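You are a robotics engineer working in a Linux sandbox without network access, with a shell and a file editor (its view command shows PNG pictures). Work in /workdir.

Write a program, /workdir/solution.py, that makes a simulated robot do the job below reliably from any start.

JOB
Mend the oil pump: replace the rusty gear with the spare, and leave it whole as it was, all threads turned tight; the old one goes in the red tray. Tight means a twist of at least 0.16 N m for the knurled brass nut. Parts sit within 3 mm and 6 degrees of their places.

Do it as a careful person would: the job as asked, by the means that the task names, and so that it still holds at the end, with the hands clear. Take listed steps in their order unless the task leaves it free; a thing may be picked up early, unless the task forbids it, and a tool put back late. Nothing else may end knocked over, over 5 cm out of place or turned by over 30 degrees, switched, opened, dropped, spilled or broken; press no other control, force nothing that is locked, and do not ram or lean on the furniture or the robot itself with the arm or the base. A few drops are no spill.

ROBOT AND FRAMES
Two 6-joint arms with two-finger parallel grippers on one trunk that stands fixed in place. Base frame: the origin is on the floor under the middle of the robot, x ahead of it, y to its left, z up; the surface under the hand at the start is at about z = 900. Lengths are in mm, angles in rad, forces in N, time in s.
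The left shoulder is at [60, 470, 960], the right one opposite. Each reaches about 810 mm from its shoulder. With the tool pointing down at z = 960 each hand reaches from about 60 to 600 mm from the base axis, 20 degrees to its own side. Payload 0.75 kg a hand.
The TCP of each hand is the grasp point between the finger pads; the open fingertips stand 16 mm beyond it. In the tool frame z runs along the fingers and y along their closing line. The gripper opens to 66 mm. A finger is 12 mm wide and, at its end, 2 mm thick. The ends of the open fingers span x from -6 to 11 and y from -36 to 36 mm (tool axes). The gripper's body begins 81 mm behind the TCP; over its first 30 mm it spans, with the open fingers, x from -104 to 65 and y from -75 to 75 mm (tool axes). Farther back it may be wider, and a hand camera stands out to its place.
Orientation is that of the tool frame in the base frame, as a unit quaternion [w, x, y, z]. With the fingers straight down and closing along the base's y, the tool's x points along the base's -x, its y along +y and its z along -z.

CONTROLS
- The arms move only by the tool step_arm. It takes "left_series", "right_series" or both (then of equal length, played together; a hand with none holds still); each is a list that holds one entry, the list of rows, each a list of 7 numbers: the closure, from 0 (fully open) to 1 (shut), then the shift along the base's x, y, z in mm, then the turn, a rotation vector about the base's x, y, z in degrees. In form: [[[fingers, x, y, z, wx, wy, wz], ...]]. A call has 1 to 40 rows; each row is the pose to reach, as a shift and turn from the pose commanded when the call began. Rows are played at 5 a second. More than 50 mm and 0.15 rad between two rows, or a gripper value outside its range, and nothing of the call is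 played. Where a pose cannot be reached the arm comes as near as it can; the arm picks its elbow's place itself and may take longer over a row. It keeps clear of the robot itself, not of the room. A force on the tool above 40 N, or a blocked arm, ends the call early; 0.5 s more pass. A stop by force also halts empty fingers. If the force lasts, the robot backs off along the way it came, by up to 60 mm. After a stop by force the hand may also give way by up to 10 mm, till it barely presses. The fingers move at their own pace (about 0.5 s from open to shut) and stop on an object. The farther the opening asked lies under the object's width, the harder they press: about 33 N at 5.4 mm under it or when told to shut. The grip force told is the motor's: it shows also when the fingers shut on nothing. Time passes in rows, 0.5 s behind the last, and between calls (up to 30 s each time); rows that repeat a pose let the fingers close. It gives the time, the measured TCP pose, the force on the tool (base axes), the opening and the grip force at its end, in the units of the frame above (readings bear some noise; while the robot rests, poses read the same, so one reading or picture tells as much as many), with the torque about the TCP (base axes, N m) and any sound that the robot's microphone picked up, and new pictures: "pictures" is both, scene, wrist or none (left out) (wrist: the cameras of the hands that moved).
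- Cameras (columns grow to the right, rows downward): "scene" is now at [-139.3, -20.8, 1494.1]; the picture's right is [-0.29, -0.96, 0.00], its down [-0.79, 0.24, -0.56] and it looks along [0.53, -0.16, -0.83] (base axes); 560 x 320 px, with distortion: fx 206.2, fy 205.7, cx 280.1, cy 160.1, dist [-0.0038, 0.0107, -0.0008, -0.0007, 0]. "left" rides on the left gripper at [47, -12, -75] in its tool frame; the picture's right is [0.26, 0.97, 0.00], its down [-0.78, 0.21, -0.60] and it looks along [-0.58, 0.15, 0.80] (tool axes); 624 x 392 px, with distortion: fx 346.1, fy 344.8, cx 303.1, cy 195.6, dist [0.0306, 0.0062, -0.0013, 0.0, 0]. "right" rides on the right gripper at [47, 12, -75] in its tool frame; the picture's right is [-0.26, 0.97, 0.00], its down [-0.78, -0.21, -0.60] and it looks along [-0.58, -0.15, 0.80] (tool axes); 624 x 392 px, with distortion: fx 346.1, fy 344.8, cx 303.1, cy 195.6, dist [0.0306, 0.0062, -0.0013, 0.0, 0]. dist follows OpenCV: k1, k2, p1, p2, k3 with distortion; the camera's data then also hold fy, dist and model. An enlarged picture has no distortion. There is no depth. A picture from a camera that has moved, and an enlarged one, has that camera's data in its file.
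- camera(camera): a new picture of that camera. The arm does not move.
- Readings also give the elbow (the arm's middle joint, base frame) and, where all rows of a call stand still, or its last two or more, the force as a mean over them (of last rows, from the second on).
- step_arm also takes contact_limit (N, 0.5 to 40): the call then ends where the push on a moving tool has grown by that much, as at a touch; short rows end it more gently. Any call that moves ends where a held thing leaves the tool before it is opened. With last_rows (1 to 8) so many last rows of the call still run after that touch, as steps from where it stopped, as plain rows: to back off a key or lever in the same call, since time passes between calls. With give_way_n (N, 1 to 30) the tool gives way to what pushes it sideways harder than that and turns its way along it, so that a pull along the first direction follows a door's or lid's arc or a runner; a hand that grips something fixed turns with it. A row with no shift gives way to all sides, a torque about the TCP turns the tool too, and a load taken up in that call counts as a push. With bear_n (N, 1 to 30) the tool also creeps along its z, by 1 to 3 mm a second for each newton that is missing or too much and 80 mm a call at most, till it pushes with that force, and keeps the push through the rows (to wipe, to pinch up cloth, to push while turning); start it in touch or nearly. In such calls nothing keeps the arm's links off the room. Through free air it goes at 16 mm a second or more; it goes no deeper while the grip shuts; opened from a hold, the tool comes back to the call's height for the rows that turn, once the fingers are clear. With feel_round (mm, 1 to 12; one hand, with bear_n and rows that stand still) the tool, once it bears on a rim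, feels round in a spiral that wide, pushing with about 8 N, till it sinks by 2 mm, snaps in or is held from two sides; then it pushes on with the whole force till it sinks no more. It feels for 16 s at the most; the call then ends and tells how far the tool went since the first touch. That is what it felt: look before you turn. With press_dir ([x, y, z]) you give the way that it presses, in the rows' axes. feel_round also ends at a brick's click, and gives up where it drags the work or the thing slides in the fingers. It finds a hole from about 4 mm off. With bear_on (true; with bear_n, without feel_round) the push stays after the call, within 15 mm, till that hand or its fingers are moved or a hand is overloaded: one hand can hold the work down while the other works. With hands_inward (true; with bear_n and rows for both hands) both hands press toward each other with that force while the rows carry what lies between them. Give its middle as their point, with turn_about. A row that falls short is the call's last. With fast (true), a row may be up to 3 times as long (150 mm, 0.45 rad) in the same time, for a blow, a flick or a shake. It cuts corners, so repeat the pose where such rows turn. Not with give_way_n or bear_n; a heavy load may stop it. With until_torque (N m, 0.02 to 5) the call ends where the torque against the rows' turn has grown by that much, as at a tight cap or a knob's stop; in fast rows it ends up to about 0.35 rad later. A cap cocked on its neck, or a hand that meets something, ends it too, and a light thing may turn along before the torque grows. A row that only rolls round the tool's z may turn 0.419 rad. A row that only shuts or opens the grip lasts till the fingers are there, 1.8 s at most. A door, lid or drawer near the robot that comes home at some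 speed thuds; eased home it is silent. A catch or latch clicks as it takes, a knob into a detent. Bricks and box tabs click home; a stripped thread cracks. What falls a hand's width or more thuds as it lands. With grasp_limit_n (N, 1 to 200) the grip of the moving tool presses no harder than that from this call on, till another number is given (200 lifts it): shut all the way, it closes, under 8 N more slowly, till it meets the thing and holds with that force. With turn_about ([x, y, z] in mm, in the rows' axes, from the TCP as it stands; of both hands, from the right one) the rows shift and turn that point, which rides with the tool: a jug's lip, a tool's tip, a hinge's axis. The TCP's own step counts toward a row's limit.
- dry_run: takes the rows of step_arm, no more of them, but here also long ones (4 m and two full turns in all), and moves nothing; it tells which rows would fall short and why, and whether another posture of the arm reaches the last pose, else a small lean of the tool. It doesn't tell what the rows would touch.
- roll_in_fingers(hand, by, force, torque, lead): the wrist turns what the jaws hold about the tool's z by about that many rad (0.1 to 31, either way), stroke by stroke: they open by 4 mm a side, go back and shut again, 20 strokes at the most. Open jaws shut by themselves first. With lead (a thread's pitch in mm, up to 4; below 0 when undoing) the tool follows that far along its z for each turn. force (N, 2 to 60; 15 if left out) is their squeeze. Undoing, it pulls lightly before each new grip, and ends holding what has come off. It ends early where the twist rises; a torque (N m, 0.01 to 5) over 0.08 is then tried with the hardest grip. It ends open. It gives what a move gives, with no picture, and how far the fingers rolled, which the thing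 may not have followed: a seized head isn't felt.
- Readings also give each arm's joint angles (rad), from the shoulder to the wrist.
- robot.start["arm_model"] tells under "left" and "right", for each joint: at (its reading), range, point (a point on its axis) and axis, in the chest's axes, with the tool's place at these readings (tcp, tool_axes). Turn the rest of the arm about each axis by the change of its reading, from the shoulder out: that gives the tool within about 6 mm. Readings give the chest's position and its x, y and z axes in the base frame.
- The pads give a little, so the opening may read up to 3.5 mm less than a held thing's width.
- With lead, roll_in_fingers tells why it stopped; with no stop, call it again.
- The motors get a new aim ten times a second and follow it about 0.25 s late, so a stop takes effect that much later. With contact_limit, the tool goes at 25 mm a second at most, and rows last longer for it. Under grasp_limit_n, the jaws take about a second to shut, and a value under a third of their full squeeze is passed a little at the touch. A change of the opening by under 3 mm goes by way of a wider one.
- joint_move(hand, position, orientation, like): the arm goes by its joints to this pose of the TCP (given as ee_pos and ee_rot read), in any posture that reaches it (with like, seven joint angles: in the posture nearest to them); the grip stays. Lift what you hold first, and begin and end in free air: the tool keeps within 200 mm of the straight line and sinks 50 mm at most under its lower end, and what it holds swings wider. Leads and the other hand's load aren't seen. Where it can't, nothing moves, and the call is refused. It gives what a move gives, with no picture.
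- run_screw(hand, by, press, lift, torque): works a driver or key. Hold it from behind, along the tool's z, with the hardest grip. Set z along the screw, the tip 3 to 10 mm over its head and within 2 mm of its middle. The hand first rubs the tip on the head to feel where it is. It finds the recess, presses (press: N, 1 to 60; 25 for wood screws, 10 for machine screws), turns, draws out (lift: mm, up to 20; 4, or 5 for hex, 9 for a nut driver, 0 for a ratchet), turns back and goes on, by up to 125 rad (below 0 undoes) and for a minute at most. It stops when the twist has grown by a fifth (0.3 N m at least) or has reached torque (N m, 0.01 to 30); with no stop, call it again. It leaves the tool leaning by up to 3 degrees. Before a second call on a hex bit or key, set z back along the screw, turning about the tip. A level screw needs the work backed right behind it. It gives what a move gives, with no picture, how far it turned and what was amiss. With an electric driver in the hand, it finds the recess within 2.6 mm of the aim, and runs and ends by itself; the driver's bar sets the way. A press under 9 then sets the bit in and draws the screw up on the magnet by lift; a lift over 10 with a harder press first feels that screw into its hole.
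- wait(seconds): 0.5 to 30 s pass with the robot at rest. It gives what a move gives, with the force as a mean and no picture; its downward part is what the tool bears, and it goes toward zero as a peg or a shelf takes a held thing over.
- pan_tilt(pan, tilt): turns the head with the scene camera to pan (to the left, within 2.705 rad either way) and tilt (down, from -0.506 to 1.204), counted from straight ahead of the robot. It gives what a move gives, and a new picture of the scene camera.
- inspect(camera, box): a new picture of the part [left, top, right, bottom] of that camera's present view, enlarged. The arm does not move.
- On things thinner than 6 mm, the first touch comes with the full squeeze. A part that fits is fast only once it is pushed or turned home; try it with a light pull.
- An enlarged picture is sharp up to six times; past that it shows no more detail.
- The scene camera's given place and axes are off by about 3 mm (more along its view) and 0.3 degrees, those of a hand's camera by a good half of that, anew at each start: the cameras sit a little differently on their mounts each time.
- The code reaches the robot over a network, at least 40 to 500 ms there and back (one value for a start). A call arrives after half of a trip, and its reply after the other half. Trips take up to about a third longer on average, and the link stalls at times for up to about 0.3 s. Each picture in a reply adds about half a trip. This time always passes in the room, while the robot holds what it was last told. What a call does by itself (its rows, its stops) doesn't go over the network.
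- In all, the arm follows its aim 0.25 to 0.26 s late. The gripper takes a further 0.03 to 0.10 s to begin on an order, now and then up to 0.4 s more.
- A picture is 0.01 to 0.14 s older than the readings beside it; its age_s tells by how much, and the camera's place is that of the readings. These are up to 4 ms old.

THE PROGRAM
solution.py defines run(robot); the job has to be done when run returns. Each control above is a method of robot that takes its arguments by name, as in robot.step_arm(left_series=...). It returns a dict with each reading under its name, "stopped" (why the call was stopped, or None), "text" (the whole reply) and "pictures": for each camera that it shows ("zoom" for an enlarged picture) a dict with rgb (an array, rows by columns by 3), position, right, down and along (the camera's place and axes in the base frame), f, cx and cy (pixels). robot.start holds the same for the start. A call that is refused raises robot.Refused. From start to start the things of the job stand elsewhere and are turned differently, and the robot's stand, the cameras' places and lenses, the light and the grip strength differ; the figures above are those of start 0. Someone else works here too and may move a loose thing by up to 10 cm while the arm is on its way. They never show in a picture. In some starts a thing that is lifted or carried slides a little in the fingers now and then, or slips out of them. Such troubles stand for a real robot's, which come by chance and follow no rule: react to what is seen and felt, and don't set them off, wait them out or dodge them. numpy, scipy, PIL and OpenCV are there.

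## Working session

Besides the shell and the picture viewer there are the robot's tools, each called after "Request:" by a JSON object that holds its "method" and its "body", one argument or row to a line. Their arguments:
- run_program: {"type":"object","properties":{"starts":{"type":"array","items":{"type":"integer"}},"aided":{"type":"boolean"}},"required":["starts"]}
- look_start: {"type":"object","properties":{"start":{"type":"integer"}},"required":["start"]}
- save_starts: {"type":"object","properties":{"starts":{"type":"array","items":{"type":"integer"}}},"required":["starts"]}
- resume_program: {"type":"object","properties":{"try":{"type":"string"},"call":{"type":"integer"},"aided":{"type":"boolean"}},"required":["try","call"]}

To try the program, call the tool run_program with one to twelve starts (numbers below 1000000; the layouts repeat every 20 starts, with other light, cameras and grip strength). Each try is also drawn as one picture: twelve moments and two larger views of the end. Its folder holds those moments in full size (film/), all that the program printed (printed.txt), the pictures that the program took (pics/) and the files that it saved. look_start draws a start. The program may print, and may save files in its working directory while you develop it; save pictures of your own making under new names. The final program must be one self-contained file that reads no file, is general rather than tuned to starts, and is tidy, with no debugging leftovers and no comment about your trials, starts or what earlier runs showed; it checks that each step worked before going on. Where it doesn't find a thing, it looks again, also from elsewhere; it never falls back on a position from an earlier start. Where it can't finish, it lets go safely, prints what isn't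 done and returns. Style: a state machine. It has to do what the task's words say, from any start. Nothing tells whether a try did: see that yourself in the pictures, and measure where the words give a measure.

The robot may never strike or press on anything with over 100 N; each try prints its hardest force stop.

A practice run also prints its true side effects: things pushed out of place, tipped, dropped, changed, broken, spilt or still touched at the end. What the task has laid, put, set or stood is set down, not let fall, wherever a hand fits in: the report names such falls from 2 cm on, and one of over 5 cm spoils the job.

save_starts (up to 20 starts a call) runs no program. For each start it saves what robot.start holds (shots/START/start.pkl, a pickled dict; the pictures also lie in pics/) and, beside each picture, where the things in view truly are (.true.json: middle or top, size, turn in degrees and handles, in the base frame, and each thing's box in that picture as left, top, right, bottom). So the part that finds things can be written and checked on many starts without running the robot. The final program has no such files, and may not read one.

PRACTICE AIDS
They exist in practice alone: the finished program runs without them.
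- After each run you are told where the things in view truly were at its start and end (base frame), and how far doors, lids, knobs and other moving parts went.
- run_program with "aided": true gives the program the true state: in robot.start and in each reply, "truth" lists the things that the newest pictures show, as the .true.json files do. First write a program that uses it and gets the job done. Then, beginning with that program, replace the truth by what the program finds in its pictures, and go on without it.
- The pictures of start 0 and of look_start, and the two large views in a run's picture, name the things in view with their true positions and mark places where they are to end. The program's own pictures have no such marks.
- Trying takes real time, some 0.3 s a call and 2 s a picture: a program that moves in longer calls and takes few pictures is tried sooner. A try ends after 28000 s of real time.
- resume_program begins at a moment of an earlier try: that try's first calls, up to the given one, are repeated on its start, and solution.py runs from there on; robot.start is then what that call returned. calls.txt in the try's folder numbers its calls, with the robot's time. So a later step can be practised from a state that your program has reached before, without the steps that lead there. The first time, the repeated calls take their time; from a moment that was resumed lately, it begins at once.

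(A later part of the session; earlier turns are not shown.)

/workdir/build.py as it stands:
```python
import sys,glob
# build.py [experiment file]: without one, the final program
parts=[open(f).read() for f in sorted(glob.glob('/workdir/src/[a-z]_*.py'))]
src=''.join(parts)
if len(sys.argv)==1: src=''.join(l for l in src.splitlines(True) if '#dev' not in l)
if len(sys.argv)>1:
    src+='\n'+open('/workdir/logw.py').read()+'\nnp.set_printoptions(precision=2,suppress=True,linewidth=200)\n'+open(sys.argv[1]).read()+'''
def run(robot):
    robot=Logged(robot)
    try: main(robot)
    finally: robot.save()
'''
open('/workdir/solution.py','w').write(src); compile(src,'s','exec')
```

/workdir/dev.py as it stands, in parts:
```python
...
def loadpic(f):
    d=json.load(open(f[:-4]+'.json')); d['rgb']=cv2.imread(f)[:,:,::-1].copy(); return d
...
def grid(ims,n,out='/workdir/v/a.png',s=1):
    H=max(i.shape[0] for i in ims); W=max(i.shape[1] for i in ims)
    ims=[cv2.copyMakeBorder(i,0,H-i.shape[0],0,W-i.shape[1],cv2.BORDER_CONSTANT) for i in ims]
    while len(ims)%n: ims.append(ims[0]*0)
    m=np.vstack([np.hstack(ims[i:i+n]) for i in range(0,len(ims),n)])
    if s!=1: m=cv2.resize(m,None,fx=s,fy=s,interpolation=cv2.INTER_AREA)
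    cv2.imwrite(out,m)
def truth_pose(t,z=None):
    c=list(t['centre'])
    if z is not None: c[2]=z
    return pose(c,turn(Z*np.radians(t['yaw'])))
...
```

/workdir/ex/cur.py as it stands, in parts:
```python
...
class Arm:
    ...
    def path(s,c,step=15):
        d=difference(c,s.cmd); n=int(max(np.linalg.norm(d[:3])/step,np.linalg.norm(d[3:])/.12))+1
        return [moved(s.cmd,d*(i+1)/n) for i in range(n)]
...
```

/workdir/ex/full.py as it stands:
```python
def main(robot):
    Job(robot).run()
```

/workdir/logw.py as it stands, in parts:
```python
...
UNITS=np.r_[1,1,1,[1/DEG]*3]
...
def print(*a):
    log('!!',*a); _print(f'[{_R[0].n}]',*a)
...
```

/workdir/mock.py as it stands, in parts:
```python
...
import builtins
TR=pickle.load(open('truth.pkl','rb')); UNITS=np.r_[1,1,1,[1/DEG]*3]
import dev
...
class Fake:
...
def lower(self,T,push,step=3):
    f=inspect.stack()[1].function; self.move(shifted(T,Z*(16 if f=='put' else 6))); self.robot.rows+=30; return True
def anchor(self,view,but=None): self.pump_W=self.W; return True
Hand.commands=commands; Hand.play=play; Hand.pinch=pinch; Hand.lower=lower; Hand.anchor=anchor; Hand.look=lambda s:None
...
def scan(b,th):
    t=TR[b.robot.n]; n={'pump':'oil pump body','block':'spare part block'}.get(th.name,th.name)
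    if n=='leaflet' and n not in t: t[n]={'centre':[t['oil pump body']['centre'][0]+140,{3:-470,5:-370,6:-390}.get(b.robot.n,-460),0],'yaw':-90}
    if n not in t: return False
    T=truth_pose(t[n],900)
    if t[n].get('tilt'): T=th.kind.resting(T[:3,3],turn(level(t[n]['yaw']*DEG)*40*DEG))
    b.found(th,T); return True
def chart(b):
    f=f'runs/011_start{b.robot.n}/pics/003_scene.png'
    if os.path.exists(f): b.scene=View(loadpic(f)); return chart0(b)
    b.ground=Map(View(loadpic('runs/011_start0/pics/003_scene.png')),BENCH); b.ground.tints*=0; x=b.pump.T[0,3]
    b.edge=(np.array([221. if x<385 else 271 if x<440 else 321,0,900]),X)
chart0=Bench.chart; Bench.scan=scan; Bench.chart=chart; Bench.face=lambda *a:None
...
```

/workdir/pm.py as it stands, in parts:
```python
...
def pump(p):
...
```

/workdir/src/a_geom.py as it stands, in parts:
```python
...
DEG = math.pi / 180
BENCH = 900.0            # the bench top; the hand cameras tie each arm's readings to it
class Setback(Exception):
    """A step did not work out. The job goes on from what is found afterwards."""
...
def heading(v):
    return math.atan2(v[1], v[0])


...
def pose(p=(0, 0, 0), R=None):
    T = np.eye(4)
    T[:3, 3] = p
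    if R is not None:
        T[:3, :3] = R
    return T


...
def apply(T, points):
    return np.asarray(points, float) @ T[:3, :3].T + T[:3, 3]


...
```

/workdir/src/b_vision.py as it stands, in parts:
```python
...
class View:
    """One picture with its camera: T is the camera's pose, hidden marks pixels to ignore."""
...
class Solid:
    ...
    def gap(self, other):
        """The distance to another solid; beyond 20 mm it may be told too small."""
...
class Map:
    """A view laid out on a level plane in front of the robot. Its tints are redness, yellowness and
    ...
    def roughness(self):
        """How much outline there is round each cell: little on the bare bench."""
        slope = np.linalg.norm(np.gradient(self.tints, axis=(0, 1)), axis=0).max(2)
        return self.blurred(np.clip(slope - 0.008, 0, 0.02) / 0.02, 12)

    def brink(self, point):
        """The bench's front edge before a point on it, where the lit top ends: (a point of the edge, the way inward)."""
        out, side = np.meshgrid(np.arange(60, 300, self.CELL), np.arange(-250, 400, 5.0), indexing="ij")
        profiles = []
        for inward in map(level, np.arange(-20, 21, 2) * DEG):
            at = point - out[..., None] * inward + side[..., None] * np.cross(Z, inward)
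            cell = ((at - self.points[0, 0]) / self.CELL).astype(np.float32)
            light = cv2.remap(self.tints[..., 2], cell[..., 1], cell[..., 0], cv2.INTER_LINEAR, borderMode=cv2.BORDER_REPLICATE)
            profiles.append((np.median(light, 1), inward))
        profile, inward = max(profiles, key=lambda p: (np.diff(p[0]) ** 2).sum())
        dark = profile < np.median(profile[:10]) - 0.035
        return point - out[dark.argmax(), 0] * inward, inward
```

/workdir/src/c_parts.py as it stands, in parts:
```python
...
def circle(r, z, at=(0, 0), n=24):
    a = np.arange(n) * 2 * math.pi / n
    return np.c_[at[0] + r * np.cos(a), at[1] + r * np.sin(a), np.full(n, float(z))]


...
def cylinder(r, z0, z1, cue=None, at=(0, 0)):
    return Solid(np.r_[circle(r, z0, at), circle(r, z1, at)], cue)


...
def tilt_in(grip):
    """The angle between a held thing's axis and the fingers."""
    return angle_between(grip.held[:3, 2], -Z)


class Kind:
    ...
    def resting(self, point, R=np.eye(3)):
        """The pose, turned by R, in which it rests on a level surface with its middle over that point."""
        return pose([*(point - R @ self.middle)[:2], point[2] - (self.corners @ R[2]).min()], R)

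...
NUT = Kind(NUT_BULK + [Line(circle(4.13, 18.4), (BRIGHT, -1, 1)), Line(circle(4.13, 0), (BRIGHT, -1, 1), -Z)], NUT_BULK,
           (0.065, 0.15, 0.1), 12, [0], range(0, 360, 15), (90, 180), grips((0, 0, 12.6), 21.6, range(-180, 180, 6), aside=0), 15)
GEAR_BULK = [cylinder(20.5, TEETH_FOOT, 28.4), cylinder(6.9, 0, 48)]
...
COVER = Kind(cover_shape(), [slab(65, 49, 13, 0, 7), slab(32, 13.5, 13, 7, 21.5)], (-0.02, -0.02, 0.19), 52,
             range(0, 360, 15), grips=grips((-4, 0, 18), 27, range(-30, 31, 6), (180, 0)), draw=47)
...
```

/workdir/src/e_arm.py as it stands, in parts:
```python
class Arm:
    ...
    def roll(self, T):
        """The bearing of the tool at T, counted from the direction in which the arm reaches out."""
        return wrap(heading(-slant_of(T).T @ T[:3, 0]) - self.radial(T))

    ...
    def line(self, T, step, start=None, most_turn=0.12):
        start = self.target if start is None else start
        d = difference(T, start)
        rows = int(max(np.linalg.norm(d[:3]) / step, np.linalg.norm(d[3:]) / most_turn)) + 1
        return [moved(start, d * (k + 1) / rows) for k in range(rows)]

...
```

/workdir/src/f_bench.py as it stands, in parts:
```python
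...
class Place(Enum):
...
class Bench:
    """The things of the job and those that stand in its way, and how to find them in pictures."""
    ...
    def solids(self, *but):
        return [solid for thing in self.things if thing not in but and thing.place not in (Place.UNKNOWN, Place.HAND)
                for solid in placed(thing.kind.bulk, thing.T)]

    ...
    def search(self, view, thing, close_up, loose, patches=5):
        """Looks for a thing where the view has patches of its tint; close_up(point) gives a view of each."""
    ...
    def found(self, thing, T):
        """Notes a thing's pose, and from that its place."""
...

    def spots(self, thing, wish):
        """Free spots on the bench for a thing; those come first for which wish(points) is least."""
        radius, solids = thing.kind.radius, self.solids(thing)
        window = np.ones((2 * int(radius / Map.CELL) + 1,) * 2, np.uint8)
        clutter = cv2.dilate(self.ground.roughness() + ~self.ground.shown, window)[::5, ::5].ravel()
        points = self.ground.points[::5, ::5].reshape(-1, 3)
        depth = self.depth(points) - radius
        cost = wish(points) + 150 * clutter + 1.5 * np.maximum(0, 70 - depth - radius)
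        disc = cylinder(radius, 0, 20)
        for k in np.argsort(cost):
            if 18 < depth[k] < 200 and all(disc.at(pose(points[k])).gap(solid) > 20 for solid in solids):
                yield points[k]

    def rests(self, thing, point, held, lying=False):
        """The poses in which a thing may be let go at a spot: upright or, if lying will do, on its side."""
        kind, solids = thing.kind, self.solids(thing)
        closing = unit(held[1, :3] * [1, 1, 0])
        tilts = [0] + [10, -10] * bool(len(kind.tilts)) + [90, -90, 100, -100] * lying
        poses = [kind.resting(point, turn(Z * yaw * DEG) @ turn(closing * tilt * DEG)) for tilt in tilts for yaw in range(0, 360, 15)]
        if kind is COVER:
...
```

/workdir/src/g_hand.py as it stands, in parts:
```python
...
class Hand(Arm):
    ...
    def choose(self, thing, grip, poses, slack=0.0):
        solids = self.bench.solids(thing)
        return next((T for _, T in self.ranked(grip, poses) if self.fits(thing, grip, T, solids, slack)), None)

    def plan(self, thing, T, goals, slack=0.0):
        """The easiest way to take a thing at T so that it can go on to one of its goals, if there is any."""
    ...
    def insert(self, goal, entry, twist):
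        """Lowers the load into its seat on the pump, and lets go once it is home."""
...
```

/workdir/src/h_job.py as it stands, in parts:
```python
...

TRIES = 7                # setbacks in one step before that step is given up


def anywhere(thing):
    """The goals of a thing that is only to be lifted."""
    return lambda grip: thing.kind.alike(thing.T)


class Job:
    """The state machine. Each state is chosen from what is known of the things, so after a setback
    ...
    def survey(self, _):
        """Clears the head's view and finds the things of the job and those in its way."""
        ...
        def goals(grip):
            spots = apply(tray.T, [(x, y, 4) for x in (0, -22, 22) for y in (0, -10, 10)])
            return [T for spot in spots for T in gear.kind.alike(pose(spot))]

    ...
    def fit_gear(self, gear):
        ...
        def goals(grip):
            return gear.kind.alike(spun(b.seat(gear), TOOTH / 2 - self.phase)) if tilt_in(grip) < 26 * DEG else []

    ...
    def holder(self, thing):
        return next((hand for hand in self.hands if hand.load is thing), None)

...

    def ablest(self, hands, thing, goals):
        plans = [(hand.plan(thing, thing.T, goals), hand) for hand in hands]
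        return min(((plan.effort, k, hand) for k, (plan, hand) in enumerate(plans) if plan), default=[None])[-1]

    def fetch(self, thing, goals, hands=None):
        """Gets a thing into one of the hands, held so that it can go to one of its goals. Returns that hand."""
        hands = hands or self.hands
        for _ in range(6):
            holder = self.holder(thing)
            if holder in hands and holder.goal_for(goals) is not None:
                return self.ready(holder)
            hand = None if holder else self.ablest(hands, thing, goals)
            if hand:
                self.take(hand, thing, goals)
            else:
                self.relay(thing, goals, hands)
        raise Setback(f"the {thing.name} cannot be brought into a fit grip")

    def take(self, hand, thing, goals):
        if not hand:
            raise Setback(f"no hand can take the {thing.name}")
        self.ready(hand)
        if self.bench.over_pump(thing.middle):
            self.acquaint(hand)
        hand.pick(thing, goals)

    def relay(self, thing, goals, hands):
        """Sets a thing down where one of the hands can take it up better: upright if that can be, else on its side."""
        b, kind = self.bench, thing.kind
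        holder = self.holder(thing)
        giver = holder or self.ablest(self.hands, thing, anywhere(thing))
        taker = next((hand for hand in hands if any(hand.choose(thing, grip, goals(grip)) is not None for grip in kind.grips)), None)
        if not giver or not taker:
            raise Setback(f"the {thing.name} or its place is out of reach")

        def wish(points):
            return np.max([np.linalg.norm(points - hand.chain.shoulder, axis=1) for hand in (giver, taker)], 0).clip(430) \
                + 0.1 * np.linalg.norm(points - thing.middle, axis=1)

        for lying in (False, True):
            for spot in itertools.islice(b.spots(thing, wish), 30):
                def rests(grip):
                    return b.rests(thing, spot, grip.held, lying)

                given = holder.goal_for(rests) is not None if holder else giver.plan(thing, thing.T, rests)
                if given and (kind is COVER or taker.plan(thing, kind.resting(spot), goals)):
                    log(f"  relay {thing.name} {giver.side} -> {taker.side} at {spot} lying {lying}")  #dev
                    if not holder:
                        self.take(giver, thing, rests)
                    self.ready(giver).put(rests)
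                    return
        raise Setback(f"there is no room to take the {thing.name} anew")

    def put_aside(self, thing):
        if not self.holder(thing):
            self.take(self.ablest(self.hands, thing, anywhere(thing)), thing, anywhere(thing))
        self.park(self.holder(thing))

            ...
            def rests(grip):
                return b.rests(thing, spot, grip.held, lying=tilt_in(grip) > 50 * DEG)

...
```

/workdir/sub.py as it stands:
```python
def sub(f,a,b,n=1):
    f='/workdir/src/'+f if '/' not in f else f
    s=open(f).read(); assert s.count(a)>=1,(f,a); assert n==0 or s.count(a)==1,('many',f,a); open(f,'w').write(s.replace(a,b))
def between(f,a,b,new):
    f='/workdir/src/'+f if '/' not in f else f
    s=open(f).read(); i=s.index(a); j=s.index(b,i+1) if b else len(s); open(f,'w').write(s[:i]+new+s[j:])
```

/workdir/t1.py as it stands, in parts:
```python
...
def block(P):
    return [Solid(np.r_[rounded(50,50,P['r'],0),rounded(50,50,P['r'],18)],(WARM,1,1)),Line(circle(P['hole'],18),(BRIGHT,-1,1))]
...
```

```bash
cd /workdir && (timeout 570 python mock.py 0 1 2 3 4 5 6 7 8 9 > v/m1.txt 2>&1 & timeout 570 python mock.py 10 11 12 13 14 15 16 17 18 19 > v/m2.txt 2>&1; wait); cat > msum.py <<'EOF'
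import re,sys
for blk in ''.join(open(f).read() for f in sys.argv[1:]).split('######')[1:]:
    L=blk.split('\n'); sw=[re.sub(r' *(\w)\w+ sweep lean (\d+) range ',r'\1\2/',l) for l in L if 'sweep' in l][:4]
    pk=[re.sub(r' *(\w)\w+ picks (\w+).* lean (\S+) roll.* effort (\d+)',r'\1:\2:\3:e\4',l) for l in L if 'picks' in l and 'nut' not in l]
    pa=[re.sub(r'.* at \[ *(\S+)\.\d* +(\S+)\.\d* .*',r'\1,\2',l) for l in L if 'park' in l or 'relay' in l]
    print(L[0],*sw,'|',*pk,'|',*pa,'|',*[l.replace('np.float64','') for l in L[1:] if l and not re.search('sweep|picks|park|relay|mended',l)][:6])
EOF
python msum.py v/m1.txt v/m2.txt
```

```text
 10 r0/5.70 r0/3.04 r0/5.70 r0/5.70 | r:cover:0:e11 r:rusty:48:e108 l:spare:0:e11 r:spare:16:e38 r:cover:0:e7 | 282,-212 295,-262 357,-287 257,-150 307,-362 395,12 |    sim 1106 cpu 34 worst (16.2, 'right', array([ 375., -164.,  998.]))
 11 r0/5.70 r0/3.61 r0/5.70 r18/1.14 | r:cover:6:e27 l:rusty:48:e106 r:spare:0:e2 r:cover:6:e26 | 345,-187 370,-225 395,-262 345,-137 357,-362 |    sim 1355 cpu 33 worst (7.6, 'left', array([440., -71., 997.]))
 12 r0/5.70 r0/3.42 r0/5.70 r0/5.70 | r:cover:0:e9 l:rusty:48:e107 r:spare:24:e55 r:cover:0:e7 | 370,-262 345,-300 370,-337 307,-275 345,-725 |    sim 1085 cpu 36 worst (7.6, 'left', array([ 373., -109.,  997.]))
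 13 r12/2.66 r0/5.70 r0/5.70 r24/1.52 | r:cover:6:e20 l:rusty:24:e53 r:spare:24:e57 r:cover:6:e18 | 357,-162 395,-187 332,-200 370,-225 357,-312 345,100 345,100 |    sim 1434 cpu 62 worst (13.7, 'left', array([ 366.,  -32., 1009.]))
 14 r0/5.70 r0/3.04 r0/5.70 r0/5.70 | r:cover:0:e5 r:rusty:40:e93 r:spare:8:e23 r:cover:0:e9 | 320,-287 345,-325 295,-325 257,-100 307,-425 |    sim 1077 cpu 33 worst (14.4, 'right', array([ 345., -325.,  943.]))
 15 r0/5.70 r0/3.61 r0/5.70 r12/2.66 | r:cover:0:e9 r:rusty:0:e12 l:rusty:16:e33 l:spare:24:e44 r:spare:8:e26 r:cover:0:e5 | 407,-262 357,-262 320,-200 307,-125 357,-350 370,12 370,12 |    sim 1259 cpu 45 worst (15.0, 'right', array([ 417., -141.,  997.]))
 16 r0/5.70 r0/5.70 r0/5.70 r18/1.71 | r:cover:0:e10 l:rusty:48:e106 l:spare:16:e26 r:spare:8:e29 r:cover:0:e5 | 407,-225 357,-225 307,-112 382,-262 357,-350 345,50 |
```

```bash
cd /workdir && wc v/m1.txt v/m2.txt; tail -5 v/m2.txt; cat > t6.py <<'EOF'
from dev import *
import dev; dev.log=lambda *a:None
TR=pickle.load(open('truth.pkl','rb')); out={}
for s in range(20):
    f=f'runs/011_start{s}/pics/003_scene.png'; sv=os.path.exists(f)
    b=Bench(None); b.scene=View(loadpic(f if sv else f'shots/{s}/pics/000_scene.png')); b.enlarged=lambda p,z:b.scene
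    b.found(b.pump,truth_pose(TR[s]['oil pump body'],900)); ok=b.scan(b.leaflet); b.chart()
    print(s,sv,ok,b.leaflet.T[:2,3] if ok else '',round(heading(b.leaflet.T[:3,0])/DEG) if ok else '',TR[s].get('leaflet',{}).get('centre'),'edge',b.edge[0][0].round(),round(heading(b.edge[1])/DEG),'pump',b.pump.T[0,3])
    out[s]=(b.leaflet.T if ok else None,b.edge)
pickle.dump(out,open('leaf.pkl','wb'))
EOF
timeout 500 python t6.py
```

```text
   0    0    0 v/m1.txt
 205 1630 8212 v/m2.txt
 205 1630 8212 total
  right picks nut 4 lean 18 roll -0.05 effort 31
  right sweep lean 0 range 5.70
  right sweep lean 0 range 5.70
  right sweep lean 0 range 5.70
  right sweep lean 18 range 1.710 True True [ 568.1  -456.44] -90 None edge 269.0 0 pump 429.0
1 True True [ 584.27 -463.36] -89 [588.0, -462.0, 1033.0] edge 316.0 0 pump 463.0
2 True True [ 555.92 -448.51] -92 [550.0, -447.0, 1033.0] edge 271.0 0 pump 421.0
3 False True [ 497.16 -524.93] -94 None edge 222.0 0 pump 362.0
4 True True [ 572.56 -348.67] -91 [569.0, -342.0, 1033.0] edge 270.0 0 pump 370.0
5 True True [ 510.46 -418.56] -91 None edge 224.0 0 pump 334.0
6 False True [ 554.15 -421.91] -90 None edge 269.0 0 pump 389.0
7 False True [ 596.42 -471.12] -93 [592.0, -472.0, 1033.0] edge 329.0 6 pump 453.0
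8 True True [ 517.85 -527.84] -89 None edge 226.0 0 pump 338.0
9 True True [ 616.98 -499.32] -92 [605.0, -497.0, 1033.0] edge 331.0 6 pump 455.0
10 False True [ 498.3  -517.84] -90 None edge 224.0 0 pump 369.0
11 True True [ 551.96 -437.19] -89 [543.0, -439.0, 1033.0] edge 278.0 0 pump 443.0
12 True True [ 557.76 -472.24] -92 None edge 271.0 0 pump 376.0
13 True True [ 554.36 -364.13] -89 [556.0, -367.0, 1033.0] edge 268.0 0 pump 366.0
14 True True [ 492.12 -521.46] -88 None edge 221.0 0 pump 351.0
15 False True [ 563.02 -463.63] -90 [556.0, -463.0, 1033.0] edge 272.0 0 pump 414.0
16 False True [ 616.2  -351.36] -91 None edge 318.0 0 pump 416.0
17 False True [ 561.18 -467.68] -88 [560.0, -464.0, 1033.0] edge 262.0 0 pump 420.0
18 False True [ 580.7  -473.03] -90 None edge 271.0 0 pump 446.0
19 True True [ 605.04 -461.09] -93 [593.0, -459.0, 1033.0] edge 325.0 0 pump 445.0
```

```bash
cd /workdir && python - <<'EOF'
import sys; sys.path.insert(0,'/workdir')
from sub import *
between('b_vision.py','        profiles = []','',"""        brinks = []
        for inward in map(level, np.arange(-20, 21, 2) * DEG):
            at = point - out[..., None] * inward + side[..., None] * np.cross(Z, inward)
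            cell = ((at - self.points[0, 0]) / self.CELL).astype(np.float32)
            light = cv2.remap(self.tints[..., 2], cell[..., 1], cell[..., 0], cv2.INTER_LINEAR, borderMode=cv2.BORDER_REPLICATE)
            profile = np.median(light, 1)
            k = (profile < np.median(profile[:10]) - 0.035).argmax()
            brinks.append(((np.diff(profile[max(k - 3, 0):k + 4]) ** 2).sum(), point - out[k, 0] * inward, inward))
        return max(brinks, key=lambda brink: brink[0])[1:]
""")
sub('h_job.py','''            hand = None if holder else self.ablest(hands, thing, goals)
            if hand:
                self.take(hand, thing, goals)
            else:
                self.relay(thing, goals, hands)
''','''            hand = None if holder else self.ablest(hands, thing, goals, EASY)
            if hand or not self.relay(thing, goals, hands):
                self.take(hand or self.ablest(hands, thing, goals), thing, goals)
''')
sub('h_job.py','''    def ablest(self, hands, thing, goals):
        plans = [(hand.plan(thing, thing.T, goals), hand) for hand in hands]
        return min(((plan.effort, k, hand) for k, (plan, hand) in enumerate(plans) if plan), default=[None])[-1]
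''','''    def ablest(self, hands, thing, goals, most=math.inf):
        efforts = {hand: plan.effort for hand in hands if (plan := hand.plan(thing, thing.T, goals)) and plan.effort < most}
        return min(efforts, key=efforts.get, default=None)
''')
sub('h_job.py','''        if not hand:
            raise Setback(f"no hand can take the {thing.name}")''','''        if not hand or hand.load:
            raise Setback(f"no hand can take the {thing.name} as it needs to be")''')
sub('h_job.py','''        if not giver or not taker:
            raise Setback(f"the {thing.name} or its place is out of reach")
''','''        if not giver or not taker:
            return False
''')
sub('h_job.py','''                    return
        raise Setback(f"there is no room to take the {thing.name} anew")''','''                    return True
        return False''')
sub('h_job.py','''if given and (kind is COVER or taker.plan(thing, kind.resting(spot), goals)):''','''if given and (kind is COVER or self.eases(taker, thing, spot, goals)):''')
sub('h_job.py','''    def put_aside(''','''    def eases(self, hand, thing, spot, goals):
        """Whether a hand would take a thing from a spot clearly more easily than it can now."""
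        then = hand.plan(thing, thing.kind.resting(spot), goals)
        now = then and not self.holder(thing) and hand.plan(thing, thing.T, goals)
        return bool(then) and (not now or then.effort < now.effort - 15)

    def put_aside(''')
sub('h_job.py','''else on its side."""''','''else on its side.
        Tells whether it has found such a place."""''')
sub('h_job.py','''

def anywhere''','''EASY = 65                # a grasp of more effort is avoided by setting the thing down between


def anywhere''')
s=open('mock.py').read()
s=s.replace("    if n=='leaflet' and n not in t: t[n]={'centre':[t['oil pump body']['centre'][0]+140,{3:-470,5:-370,6:-390}.get(b.robot.n,-460),0],'yaw':-90}\n","    if n=='leaflet': b.found(th,LEAF[b.robot.n][0]); return True\n").replace("UNITS=np.r_","LEAF=pickle.load(open('leaf.pkl','rb')); UNITS=np.r_")
s=s.replace("b.edge=(np.array([221. if x<385 else 271 if x<440 else 321,0,900]),X)","b.edge=LEAF[b.robot.n][1]")
open('mock.py','w').write(s)
EOF
python t6.py | cut -d' ' -f1,2,8- | tr '\n' ';' | sed 's/[^;]*edge//g'; echo; export OMP_NUM_THREADS=1 OPENBLAS_NUM_THREADS=1; seq 0 9 | xargs -P2 -I{} sh -c 'timeout 100 python -u mock.py {} > v/m_{}.txt 2>&1'; python msum.py v/m_?.txt
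```

```text
 269.0 0 pump 429.0; 316.0 0 pump 463.0; 271.0 0 pump 421.0; 222.0 0 pump 362.0; 270.0 0 pump 370.0; 224.0 0 pump 334.0; 269.0 0 pump 389.0; 326.0 4 pump 453.0; 226.0 0 pump 338.0; 325.0 0 pump 455.0; 224.0 0 pump 369.0; 278.0 0 pump 443.0; 271.0 0 pump 376.0; 268.0 0 pump 366.0; 221.0 0 pump 351.0; 272.0 0 pump 414.0; 318.0 0 pump 416.0; 262.0 0 pump 420.0; 271.0 0 pump 446.0; 325.0 0 pump 445.0;
 0 r0/5.70 r0/5.70 r0/5.70 r18/1.52 | r:cover:0:e13 r:rusty:24:e67 l:rusty:16:e39 | 345,-175 357,-225 420,-237 320,-125 370,-312 470,62 | FIT_GEAR: no hand can take the spare as it needs to be FIT_GEAR: no hand can take the spare as it needs to be FIT_GEAR: no hand can take the spare as it needs to be
 1 r12/2.28 r0/3.42 r0/5.70 r18/1.14 | r:cover:6:e21 r:rusty:0:e6 l:rusty:24:e48 l:spare:-8:e45 r:spare:16:e30 r:cover:6:e23 | 432,-250 382,-237 407,-287 432,-325 395,-412 370,-12 370,-12 |    sim 1577 cpu 48 worst (15.5, 'right', array([ 453.,  -73., 1018.]))
 2 r0/5.70 r0/3.42 r0/5.70 r12/1.90 | r:cover:0:e9 r:rusty:0:e6 l:rusty:16:e33 l:spare:0:e2 r:spare:8:e18 r:cover:0:e5 | 407,-250 320,-137 357,-250 320,-187 357,-337 332,12 332,12 |    sim 1314 cpu 46 worst (15.0, 'right', array([ 423., -135.,  997.]))
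 3 r0/5.70 r0/5.70 r0/5.70 r0/5.70 | r:cover:0:e3 r:rusty:40:e93 | 332,-262 432,-237 270,-87 370,-287 307,-350 | FIT_GEAR: no hand can take the spare as it needs to be
 4 r0/5.70 r0/5.70 r0/5.70 r0/5.70 | r:cover:0:e7 r:rusty:0:e8 l:rusty:8:e19 r:spare:24:e57 r:cover:0:e11 | 382,-262 332,-262 420,-287 357,-300 382,-387 345,12 |    sim 1073 cpu 41 worst (15.2, 'right', array([ 378., -216.,  982.]))
 5 r12/2.28 r0/5.70 r0/5.70 r12/1.14 | r:cover:0:e6 l:rusty:-16:e57 l:spare:-16:e64 r:cover:0:e6 | 295,-150 345,-162 320,-200 370,-200 320,-287 257,87 257,87 |    sim 1501 cpu 87 worst (15.1, 'right', array([ 372., -198.,  945.]))
 6 r12/2.28 r0/5.70 r0/5.70 r18/1.14 | r:cover:6:e18 r:rusty:-40:e111 l:rusty:-40:e99 l:rusty:8:e27 | 345,-175 395,-187 370,-225 407,-250 357,-325 320,237 345,237 | FIT_GEAR: no hand can take the spare as it needs to be FIT_GEAR: no hand can take the spare as it needs to be
 7 r0/5.70 r12/2.66 r0/5.70 r18/1.14 | r:cover:6:e30 r:rusty:0:e13 l:rusty:32:e66 l:spare:0:e5 r:spare:8:e21 r:cover:6:e25 | 432,-250 370,-187 382,-237 457,-287 457,-762 357,12 357,12 |
 8 r0/5.70 r0/5.70 r0/5.70 r0/5.70 | r:cover:0:e5 r:rusty:48:e110 r:spare:16:e39 r:cover:0:e4 | 332,-262 382,-275 282,-250 420,-250 320,-350 |    sim 1031 cpu 74 worst (8.8, 'right', array([ 420., -250.,  943.]))
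 9 r0/5.70 r0/5.70 r0/5.70 r18/1.52 | r:cover:0:e13 r:rusty:32:e85 l:rusty:24:e50 r:spare:16:e38 r:cover:0:e8 | 432,-262 395,-287 457,-300 357,-200 420,-375 395,150 |    sim 1274 cpu 38 worst (15.3, 'right', array([ 465.,  -82., 1020.]))
```

```bash
cd /workdir && cat > t7.py <<'EOF'
import sys; a=sys.argv[1:]; sys.argv=sys.argv[:1]
exec(open('mock.py').read())
ims=[]
for n in map(int,a):
    j=Job(Fake(n)); j.survey(None); b=j.bench; R,L=j.hands
    im=np.zeros((450,700,3),np.uint8); P=lambda p:(int(350-p[1]),int(650-p[0]))
    r=b.ground.roughness()
    for x in range(200,650,5):
        for y in range(-350,350,5): cv2.rectangle(im,P((x,y)),P((x+5,y+5)),(int(200*r[int((x-120)/2.5),int((y+800)/2.5)]),)*3,-1)
    for s in b.solids(): cv2.polylines(im,[cv2.convexHull(np.array([P(c) for c in s.corners]))],True,(255,255,0))
    cv2.line(im,P((b.edge[0][0],-350)),P((b.edge[0][0],350)),(255,255,255))
    wish=lambda p:np.max([np.linalg.norm(p-h.chain.shoulder,axis=1) for h in (R,L)],0)
    for k,p in enumerate(itertools.islice(b.spots(b.spare,wish),60)): cv2.circle(im,P(p),3,(0,255,0) if k<30 else (0,128,255),-1)
    for h in (R,L):
        for rad in (540,580,620): cv2.circle(im,P(h.chain.shoulder),rad,(0,0,255))
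    cv2.putText(im,str(n),(5,20),0,.7,(255,255,255)); ims.append(im)
grid(ims,2)
EOF
python t7.py 0 3 6 9 5 7
```

```text
(no output)
```

View /workdir/v/a.png

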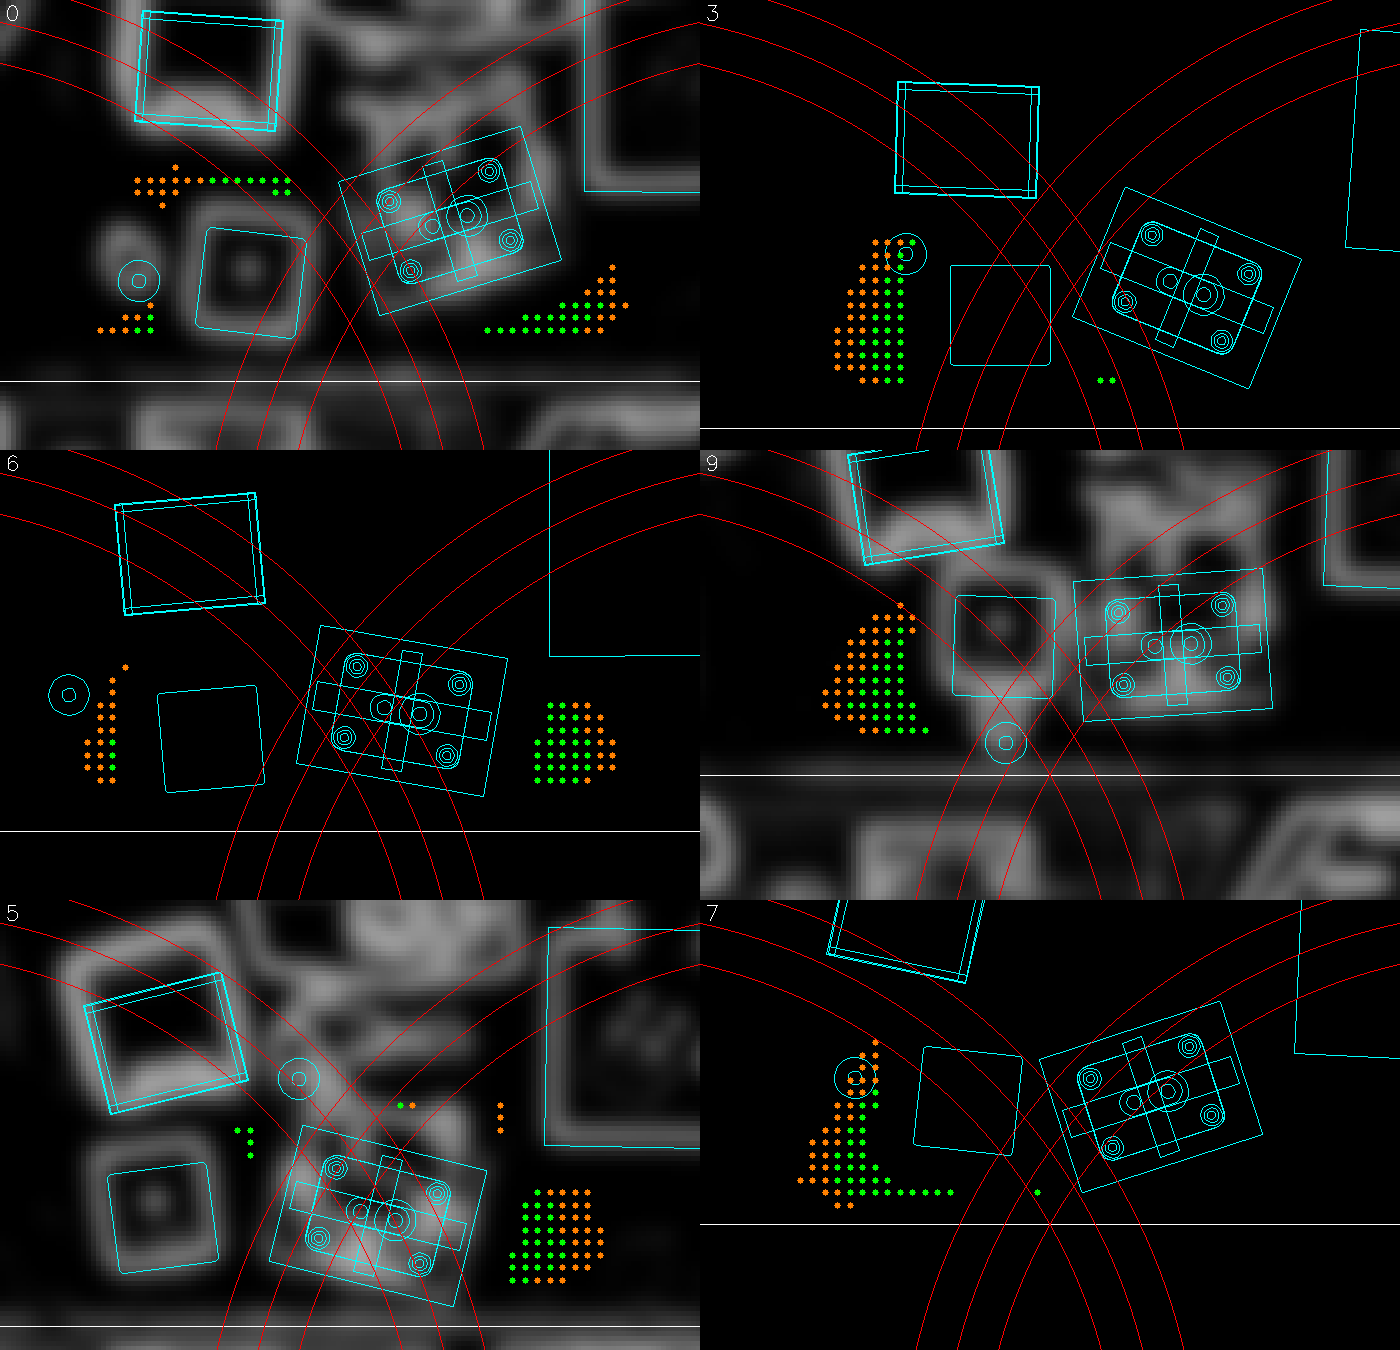

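```bash
cd /workdir && python - <<'EOF'
import sys; sys.path.insert(0,'/workdir')
from sub import *
between('f_bench.py','    def spots(','    def rests(','''    def spots(self, thing, wish):
        """Free spots for a thing on the bench and, for a gear, on the block round its hole.
        Those come first for which wish(points) is least."""
        radius, solids = thing.kind.radius, self.solids(thing)
        window = np.ones((2 * int(radius / Map.CELL) + 1,) * 2, np.uint8)
        clutter = cv2.dilate(self.ground.roughness() + ~self.ground.shown, window)[::4, ::4].ravel()
        points = self.ground.points[::4, ::4].reshape(-1, 3)
        if thing.kind.bulk is GEAR_BULK and self.block.place is Place.LOOSE:
            points, clutter = np.r_[points, apply(self.block.T, circle(29, 18, n=12))], np.r_[clutter, np.full(12, 0.4)]
        depth = self.depth(points)
        cost = wish(points) + 150 * clutter + 2 * np.maximum(0, 70 - depth)
        disc = cylinder(radius, 13, 30) if thing.kind.bulk is GEAR_BULK else cylinder(radius + 6 * (thing.kind is NUT), 0, 20)
        foot = cylinder(9, 13, 14).at(pose(-13 * Z))
        for k in np.argsort(cost):
            at = pose(points[k])
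            if radius + 15 < depth[k] < 240 and all(min(disc.at(at).gap(solid), foot.at(at).gap(solid) + 99 * (at[2, 3] > BENCH + 1)) > 12 for solid in solids):
                yield points[k]

''')
between('f_bench.py','        disc = cylinder(radius, 13','    def rests(','''        room = cylinder(radius + 8 * (thing.kind is NUT), 0, 20)
        for k in np.argsort(cost):
            if radius + 15 < depth[k] < 240:
                here = room.at(pose(points[k]))
                if all(here.gap(solid) > 11 for solid in solids if solid.corners[:, 2].max() > points[k, 2] + 1):
                    yield points[k]

''')
sub('h_job.py','''            return np.max([np.linalg.norm(points - hand.chain.shoulder, axis=1) for hand in (giver, taker)], 0).clip(430) \\
                + 0.1 * np.linalg.norm(points - thing.middle, axis=1)''','''            farther = np.max([np.linalg.norm(points - hand.chain.shoulder, axis=1) for hand in (giver, taker)], 0)
            return 2 * farther.clip(430) + 0.1 * np.linalg.norm(points - thing.middle, axis=1)''')
sub('h_job.py','tilt_in(grip) < 26 * DEG','tilt_in(grip) < 42 * DEG')
EOF
export OMP_NUM_THREADS=1 OPENBLAS_NUM_THREADS=1; seq -w 0 19 | xargs -P2 -I{} sh -c 'timeout 110 python -u mock.py $(expr {} + 0) > v/m_{}.txt 2>&1'; python msum.py v/m_??.txt | cut -d'|' -f2- | cut -c1-260
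```

```text
Still running in the background as job /tmp/bash_jobs.1000/4e77c694a919 (pid 3541).
```

```bash
cd /workdir; cat /tmp/bash_jobs.1000/4e77c694a919/rc 2>/dev/null; ls v/m_??.txt; python msum.py v/m_??.txt | sed 's/^\( [0-9]*\) [^|]*|/\1/' | cut -c1-260
```

```text
0
v/m_00.txt
v/m_01.txt
v/m_02.txt
v/m_03.txt
v/m_04.txt
v/m_05.txt
v/m_06.txt
v/m_07.txt
v/m_08.txt
v/m_09.txt
v/m_10.txt
v/m_11.txt
v/m_12.txt
v/m_13.txt
v/m_14.txt
v/m_15.txt
v/m_16.txt
v/m_17.txt
v/m_18.txt
v/m_19.txt
 0 r:cover:0:e13 r:rusty:0:e3 l:rusty:16:e38 l:spare:0:e3 r:spare:0:e3 r:cover:0:e10 | 340,-160 350,-210 410,-240 320,-120 370,-310 320,0 320,0 |    sim 1314 cpu 42 worst (15.3, 'right', array([ 428.,  -60., 1020.]))
 1 r:cover:6:e21 r:rusty:0:e12 l:rusty:24:e48 l:spare:-8:e44 r:spare:8:e22 r:cover:6:e22 | 420,-240 390,-270 430,-290 370,-230 390,-380 380,0 380,0 |    sim 1573 cpu 48 worst (15.0, 'right', array([ 460., -135.,  997.]))
 2 r:cover:0:e9 r:rusty:0:e3 l:rusty:16:e38 l:spare:0:e2 r:spare:0:e2 r:cover:0:e6 | 410,-250 360,-250 320,-130 320,-180 360,-330 320,0 320,0 |    sim 1313 cpu 44 worst (14.4, 'right', array([ 410., -250.,  943.]))
 3 r:cover:0:e3 r:rusty:40:e93 l:spare:0:e2 r:spare:0:e1 r:cover:0:e5 | 430,-240 330,-260 370,-280 270,-90 310,-350 260,-20 |    sim 1065 cpu 83 worst (15.5, 'right', array([ 293., -198.,  983.]))
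 4 r:cover:0:e7 r:rusty:0:e5 l:rusty:0:e5 r:spare:24:e57 r:cover:0:e5 | 390,-270 340,-260 360,-300 430,-290 380,-380 340,0 |    sim 1065 cpu 38 worst (15.0, 'right', array([ 337., -208., 1001.]))
 5 r:cover:0:e6 l:rusty:-16:e57 l:spare:-16:e64 r:cover:0:e6 | 300,-150 340,-170 310,-200 370,-200 320,-280 260,100 260,100 |    sim 1502 cpu 57 worst (15.0, 'right', array([260., 101., 945.]))
 6 r:cover:6:e18 r:rusty:16:e46 r:rusty:24:e74 l:rusty:8:e23 l:spare:0:e5 l:spare:24:e73 r:spare:24:e58 r:cover:6:e18 | 380,-180 330,-170 410,-210 350,-210 360,-290 500,-20 440,70 440,70 500,-20 |    sim 1584 cpu 49 worst (15.4, 'right', array([ 419.,  -33., 1
 7 r:cover:6:e30 r:rusty:0:e14 l:rusty:32:e66 l:spare:0:e6 r:spare:16:e35 r:cover:6:e28 | 430,-250 390,-230 370,-180 450,-290 420,-390 370,10 370,10 |    sim 1522 cpu 96 worst (15.2, 'right', array([ 440., -183.,  988.]))
 8 r:cover:0:e5 r:rusty:48:e110 r:spare:16:e39 r:cover:0:e4 | 330,-260 380,-270 300,-290 430,-260 320,-370 |    sim 1030 cpu 76 worst (7.1, 'right', array([ 430., -258.,  944.]))
 9 r:cover:0:e13 r:rusty:16:e47 l:rusty:24:e53 r:spare:16:e38 r:cover:0:e8 | 440,-260 390,-260 460,-300 410,-300 420,-380 437,21 |    sim 1275 cpu 40 worst (15.3, 'right', array([ 465.,  -82., 1020.]))
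 10 r:cover:0:e11 r:rusty:48:e108 l:spare:0:e6 r:spare:0:e11 r:cover:0:e12 | 290,-240 350,-290 270,-170 300,-290 320,-390 290,-30 |    sim 1065 cpu 98 worst (15.9, 'right', array([ 338., -178.,  997.]))
 11 r:cover:6:e27 r:rusty:0:e4 l:rusty:16:e36 r:spare:0:e2 r:cover:6:e22 | 350,-180 400,-230 350,-230 380,-270 360,-350 320,0 |    sim 1378 cpu 41 worst (15.2, 'right', array([ 400., -138.,  992.]))
 12 r:cover:0:e9 r:rusty:0:e5 l:rusty:16:e36 r:spare:24:e55 r:cover:0:e7 | 380,-260 340,-280 420,-280 390,-310 360,-380 340,0 |    sim 1066 cpu 33 worst (16.5, 'right', array([ 354., -103., 1018.]))
 13 r:cover:6:e20 l:rusty:24:e53 r:spare:24:e57 r:cover:6:e19 | 370,-170 340,-200 400,-200 370,-230 360,-310 340,100 340,100 |    sim 1434 cpu 61 worst (13.7, 'left', array([ 366.,  -32., 1009.]))
 14 r:cover:0:e5 r:rusty:40:e93 r:spare:8:e23 r:cover:0:e10 | 300,-280 340,-300 310,-330 260,-100 310,-430 |    sim 1034 cpu 74 worst (14.7, 'right', array([ 340., -300.,  943.]))
 15 r:cover:0:e9 r:rusty:0:e5 l:rusty:16:e37 l:spare:24:e44 r:spare:0:e11 r:cover:0:e6 | 410,-260 360,-260 320,-190 310,-120 370,-340 340,0 340,0 |    sim 1261 cpu 46 worst (15.1, 'right', array([ 410., -260.,  943.]))
 16 r:cover:0:e10 r:rusty:8:e31 l:rusty:8:e22 l:spare:16:e26 r:spare:16:e43 r:cover:0:e6 | 410,-220 440,-250 390,-260 420,-290 420,-370 390,40 390,40 |    sim 1291 cpu 44 worst (15.4, 'right', array([ 429.,  -49., 1020.]))
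 17 r:cover:0:e9 r:rusty:0:e4 l:rusty:16:e36 l:spare:0:e4 r:spare:0:e3 r:cover:0:e7 | 320,-150 410,-260 320,-200 350,-260 360,-340 330,0 330,0 |    sim 1278 cpu 46 worst (16.9, 'right', array([ 431.,  -88., 1021.]))
 18 r:cover:6:e26 r:rusty:0:e5 l:rusty:16:e35 l:spare:0:e4 r:spare:0:e5 r:cover:6:e22 | 350,-150 420,-230 350,-200 370,-240 390,-320 330,0 330,0 |    sim 1382 cpu 40 worst (15.7, 'right', array([ 452.,  -60., 1020.]))
 19 r:cover:0:e10 r:rusty:24:e60 l:rusty:24:e53 l:spare:24:e43 r:spare:0:e16 r:cover:0:e6 | 440,-260 400,-280 460,-300 420,-320 410,-400 426,57 380,0 |    sim 1317 cpu 41 worst (16.0, 'right', array([ 442., -181.,  996.]))
```

```bash
cd /workdir && python - <<'EOF'
import sys; sys.path.insert(0,'/workdir')
from sub import *
sub('h_job.py','''        taker = next((hand for hand in hands if any(hand.choose(thing, grip, goals(grip)) is not None for grip in kind.grips)), None)
''','''        takers = (hand for grip in sorted(kind.grips, key=tilt_in) for hand in hands if hand.choose(thing, grip, goals(grip)) is not None)
        taker = next(takers, None)
''')
sub('h_job.py','TRIES = 7 ','TRIES = 2 ')
EOF
python build.py ex/full.py
```

```text
(no output)
```

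Request:
{"method": "run_program", "body": {
  "starts": [2],
  "aided": true
}}

```text
start 2: the program ran to its end; ended at 811 s after 353 calls; force stops 0; side effects: none; picture: runs/013_start2/film.png
truly, at the start (base frame, mm): oil pump body middle [421.0, -118.0, 932.0], turned -86.0 degrees; splined driving gear middle [420.0, -100.0, 952.0], turned -86.0 degrees; spare middle [361.0, 205.0, 924.0], turned -103.0 degrees; pump cover middle [421.0, -118.0, 957.0], turned -86.0 degrees; knurled brass nut middle [382.0, -69.0, 962.0], turned -86.0 degrees; knurled brass nut middle [454.0, -64.0, 962.0], turned -86.0 degrees; knurled brass nut middle [388.0, -173.0, 962.0], turned -86.0 degrees; knurled brass nut middle [460.0, -168.0, 962.0], turned -86.0 degrees; red tray top [580.0, 150.0, 904.0], turned -108.0 degrees; spare part block middle [353.0, 107.0, 909.0], turned -85.0 degrees; steel tongs middle [416.0, -936.0, 908.0], turned -90.0 degrees; red tray middle [580.0, 150.0, 915.0], turned -108.0 degrees; pliers handle middle [541.0, -62.0, 906.0], turned to -0.0 degrees (shut 0.0, open 14.0); leaflet middle [550.0, -447.0, 1033.0], turned -92.0 degrees; circlip pliers middle [571.0, -81.0, 905.0], turned -90.0 degrees
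truly, at the end (base frame, mm): oil pump body middle [421.0, -119.0, 932.0], turned -86.0 degrees; splined driving gear middle [420.0, -101.0, 952.0], turned -86.0 degrees; spare middle [361.0, 205.0, 924.0], turned -103.0 degrees; pump cover middle [421.0, -118.0, 957.0], turned -86.0 degrees; knurled brass nut middle [405.0, -249.0, 909.0], turned -155.0 degrees; knurled brass nut middle [385.0, -291.0, 909.0], turned 176.0 degrees; knurled brass nut middle [314.0, -137.0, 909.0], turned -172.0 degrees; knurled brass nut middle [342.0, -247.0, 909.0], turned -47.0 degrees; red tray top [580.0, 150.0, 904.0], turned -108.0 degrees; inspection cover middle [400.0, 460.0, 904.0], turned -90.0 degrees; leaflet middle [550.0, -447.0, 1033.0], turned -92.0 degrees; soak pan middle [615.0, 385.0, 925.0], turned -90.0 degrees; spare part block middle [353.0, 107.0, 909.0], turned -85.0 degrees
truly, parts that move: pliers handle turns from 0 (shut) to 14 (open) degrees: -0 at the start, -0 to -0 on the way, -0 at the end; gauge lifter slides from 0 (shut) to 20 (open) mm: -0 at the start, -0 to -0 on the way, -0 at the end
[341] LIFT_COVER: the pump does not show where it was
[349] LIFT_COVER: the pump does not show where it was
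[353] Not done: LIFT_COVER cover, SCRAP_GEAR rusty gear, FIT_GEAR spare, FIT_NUT nut 1, FIT_NUT nut 2, FIT_NUT nut 3, FIT_NUT nut 4, INSPECT
```

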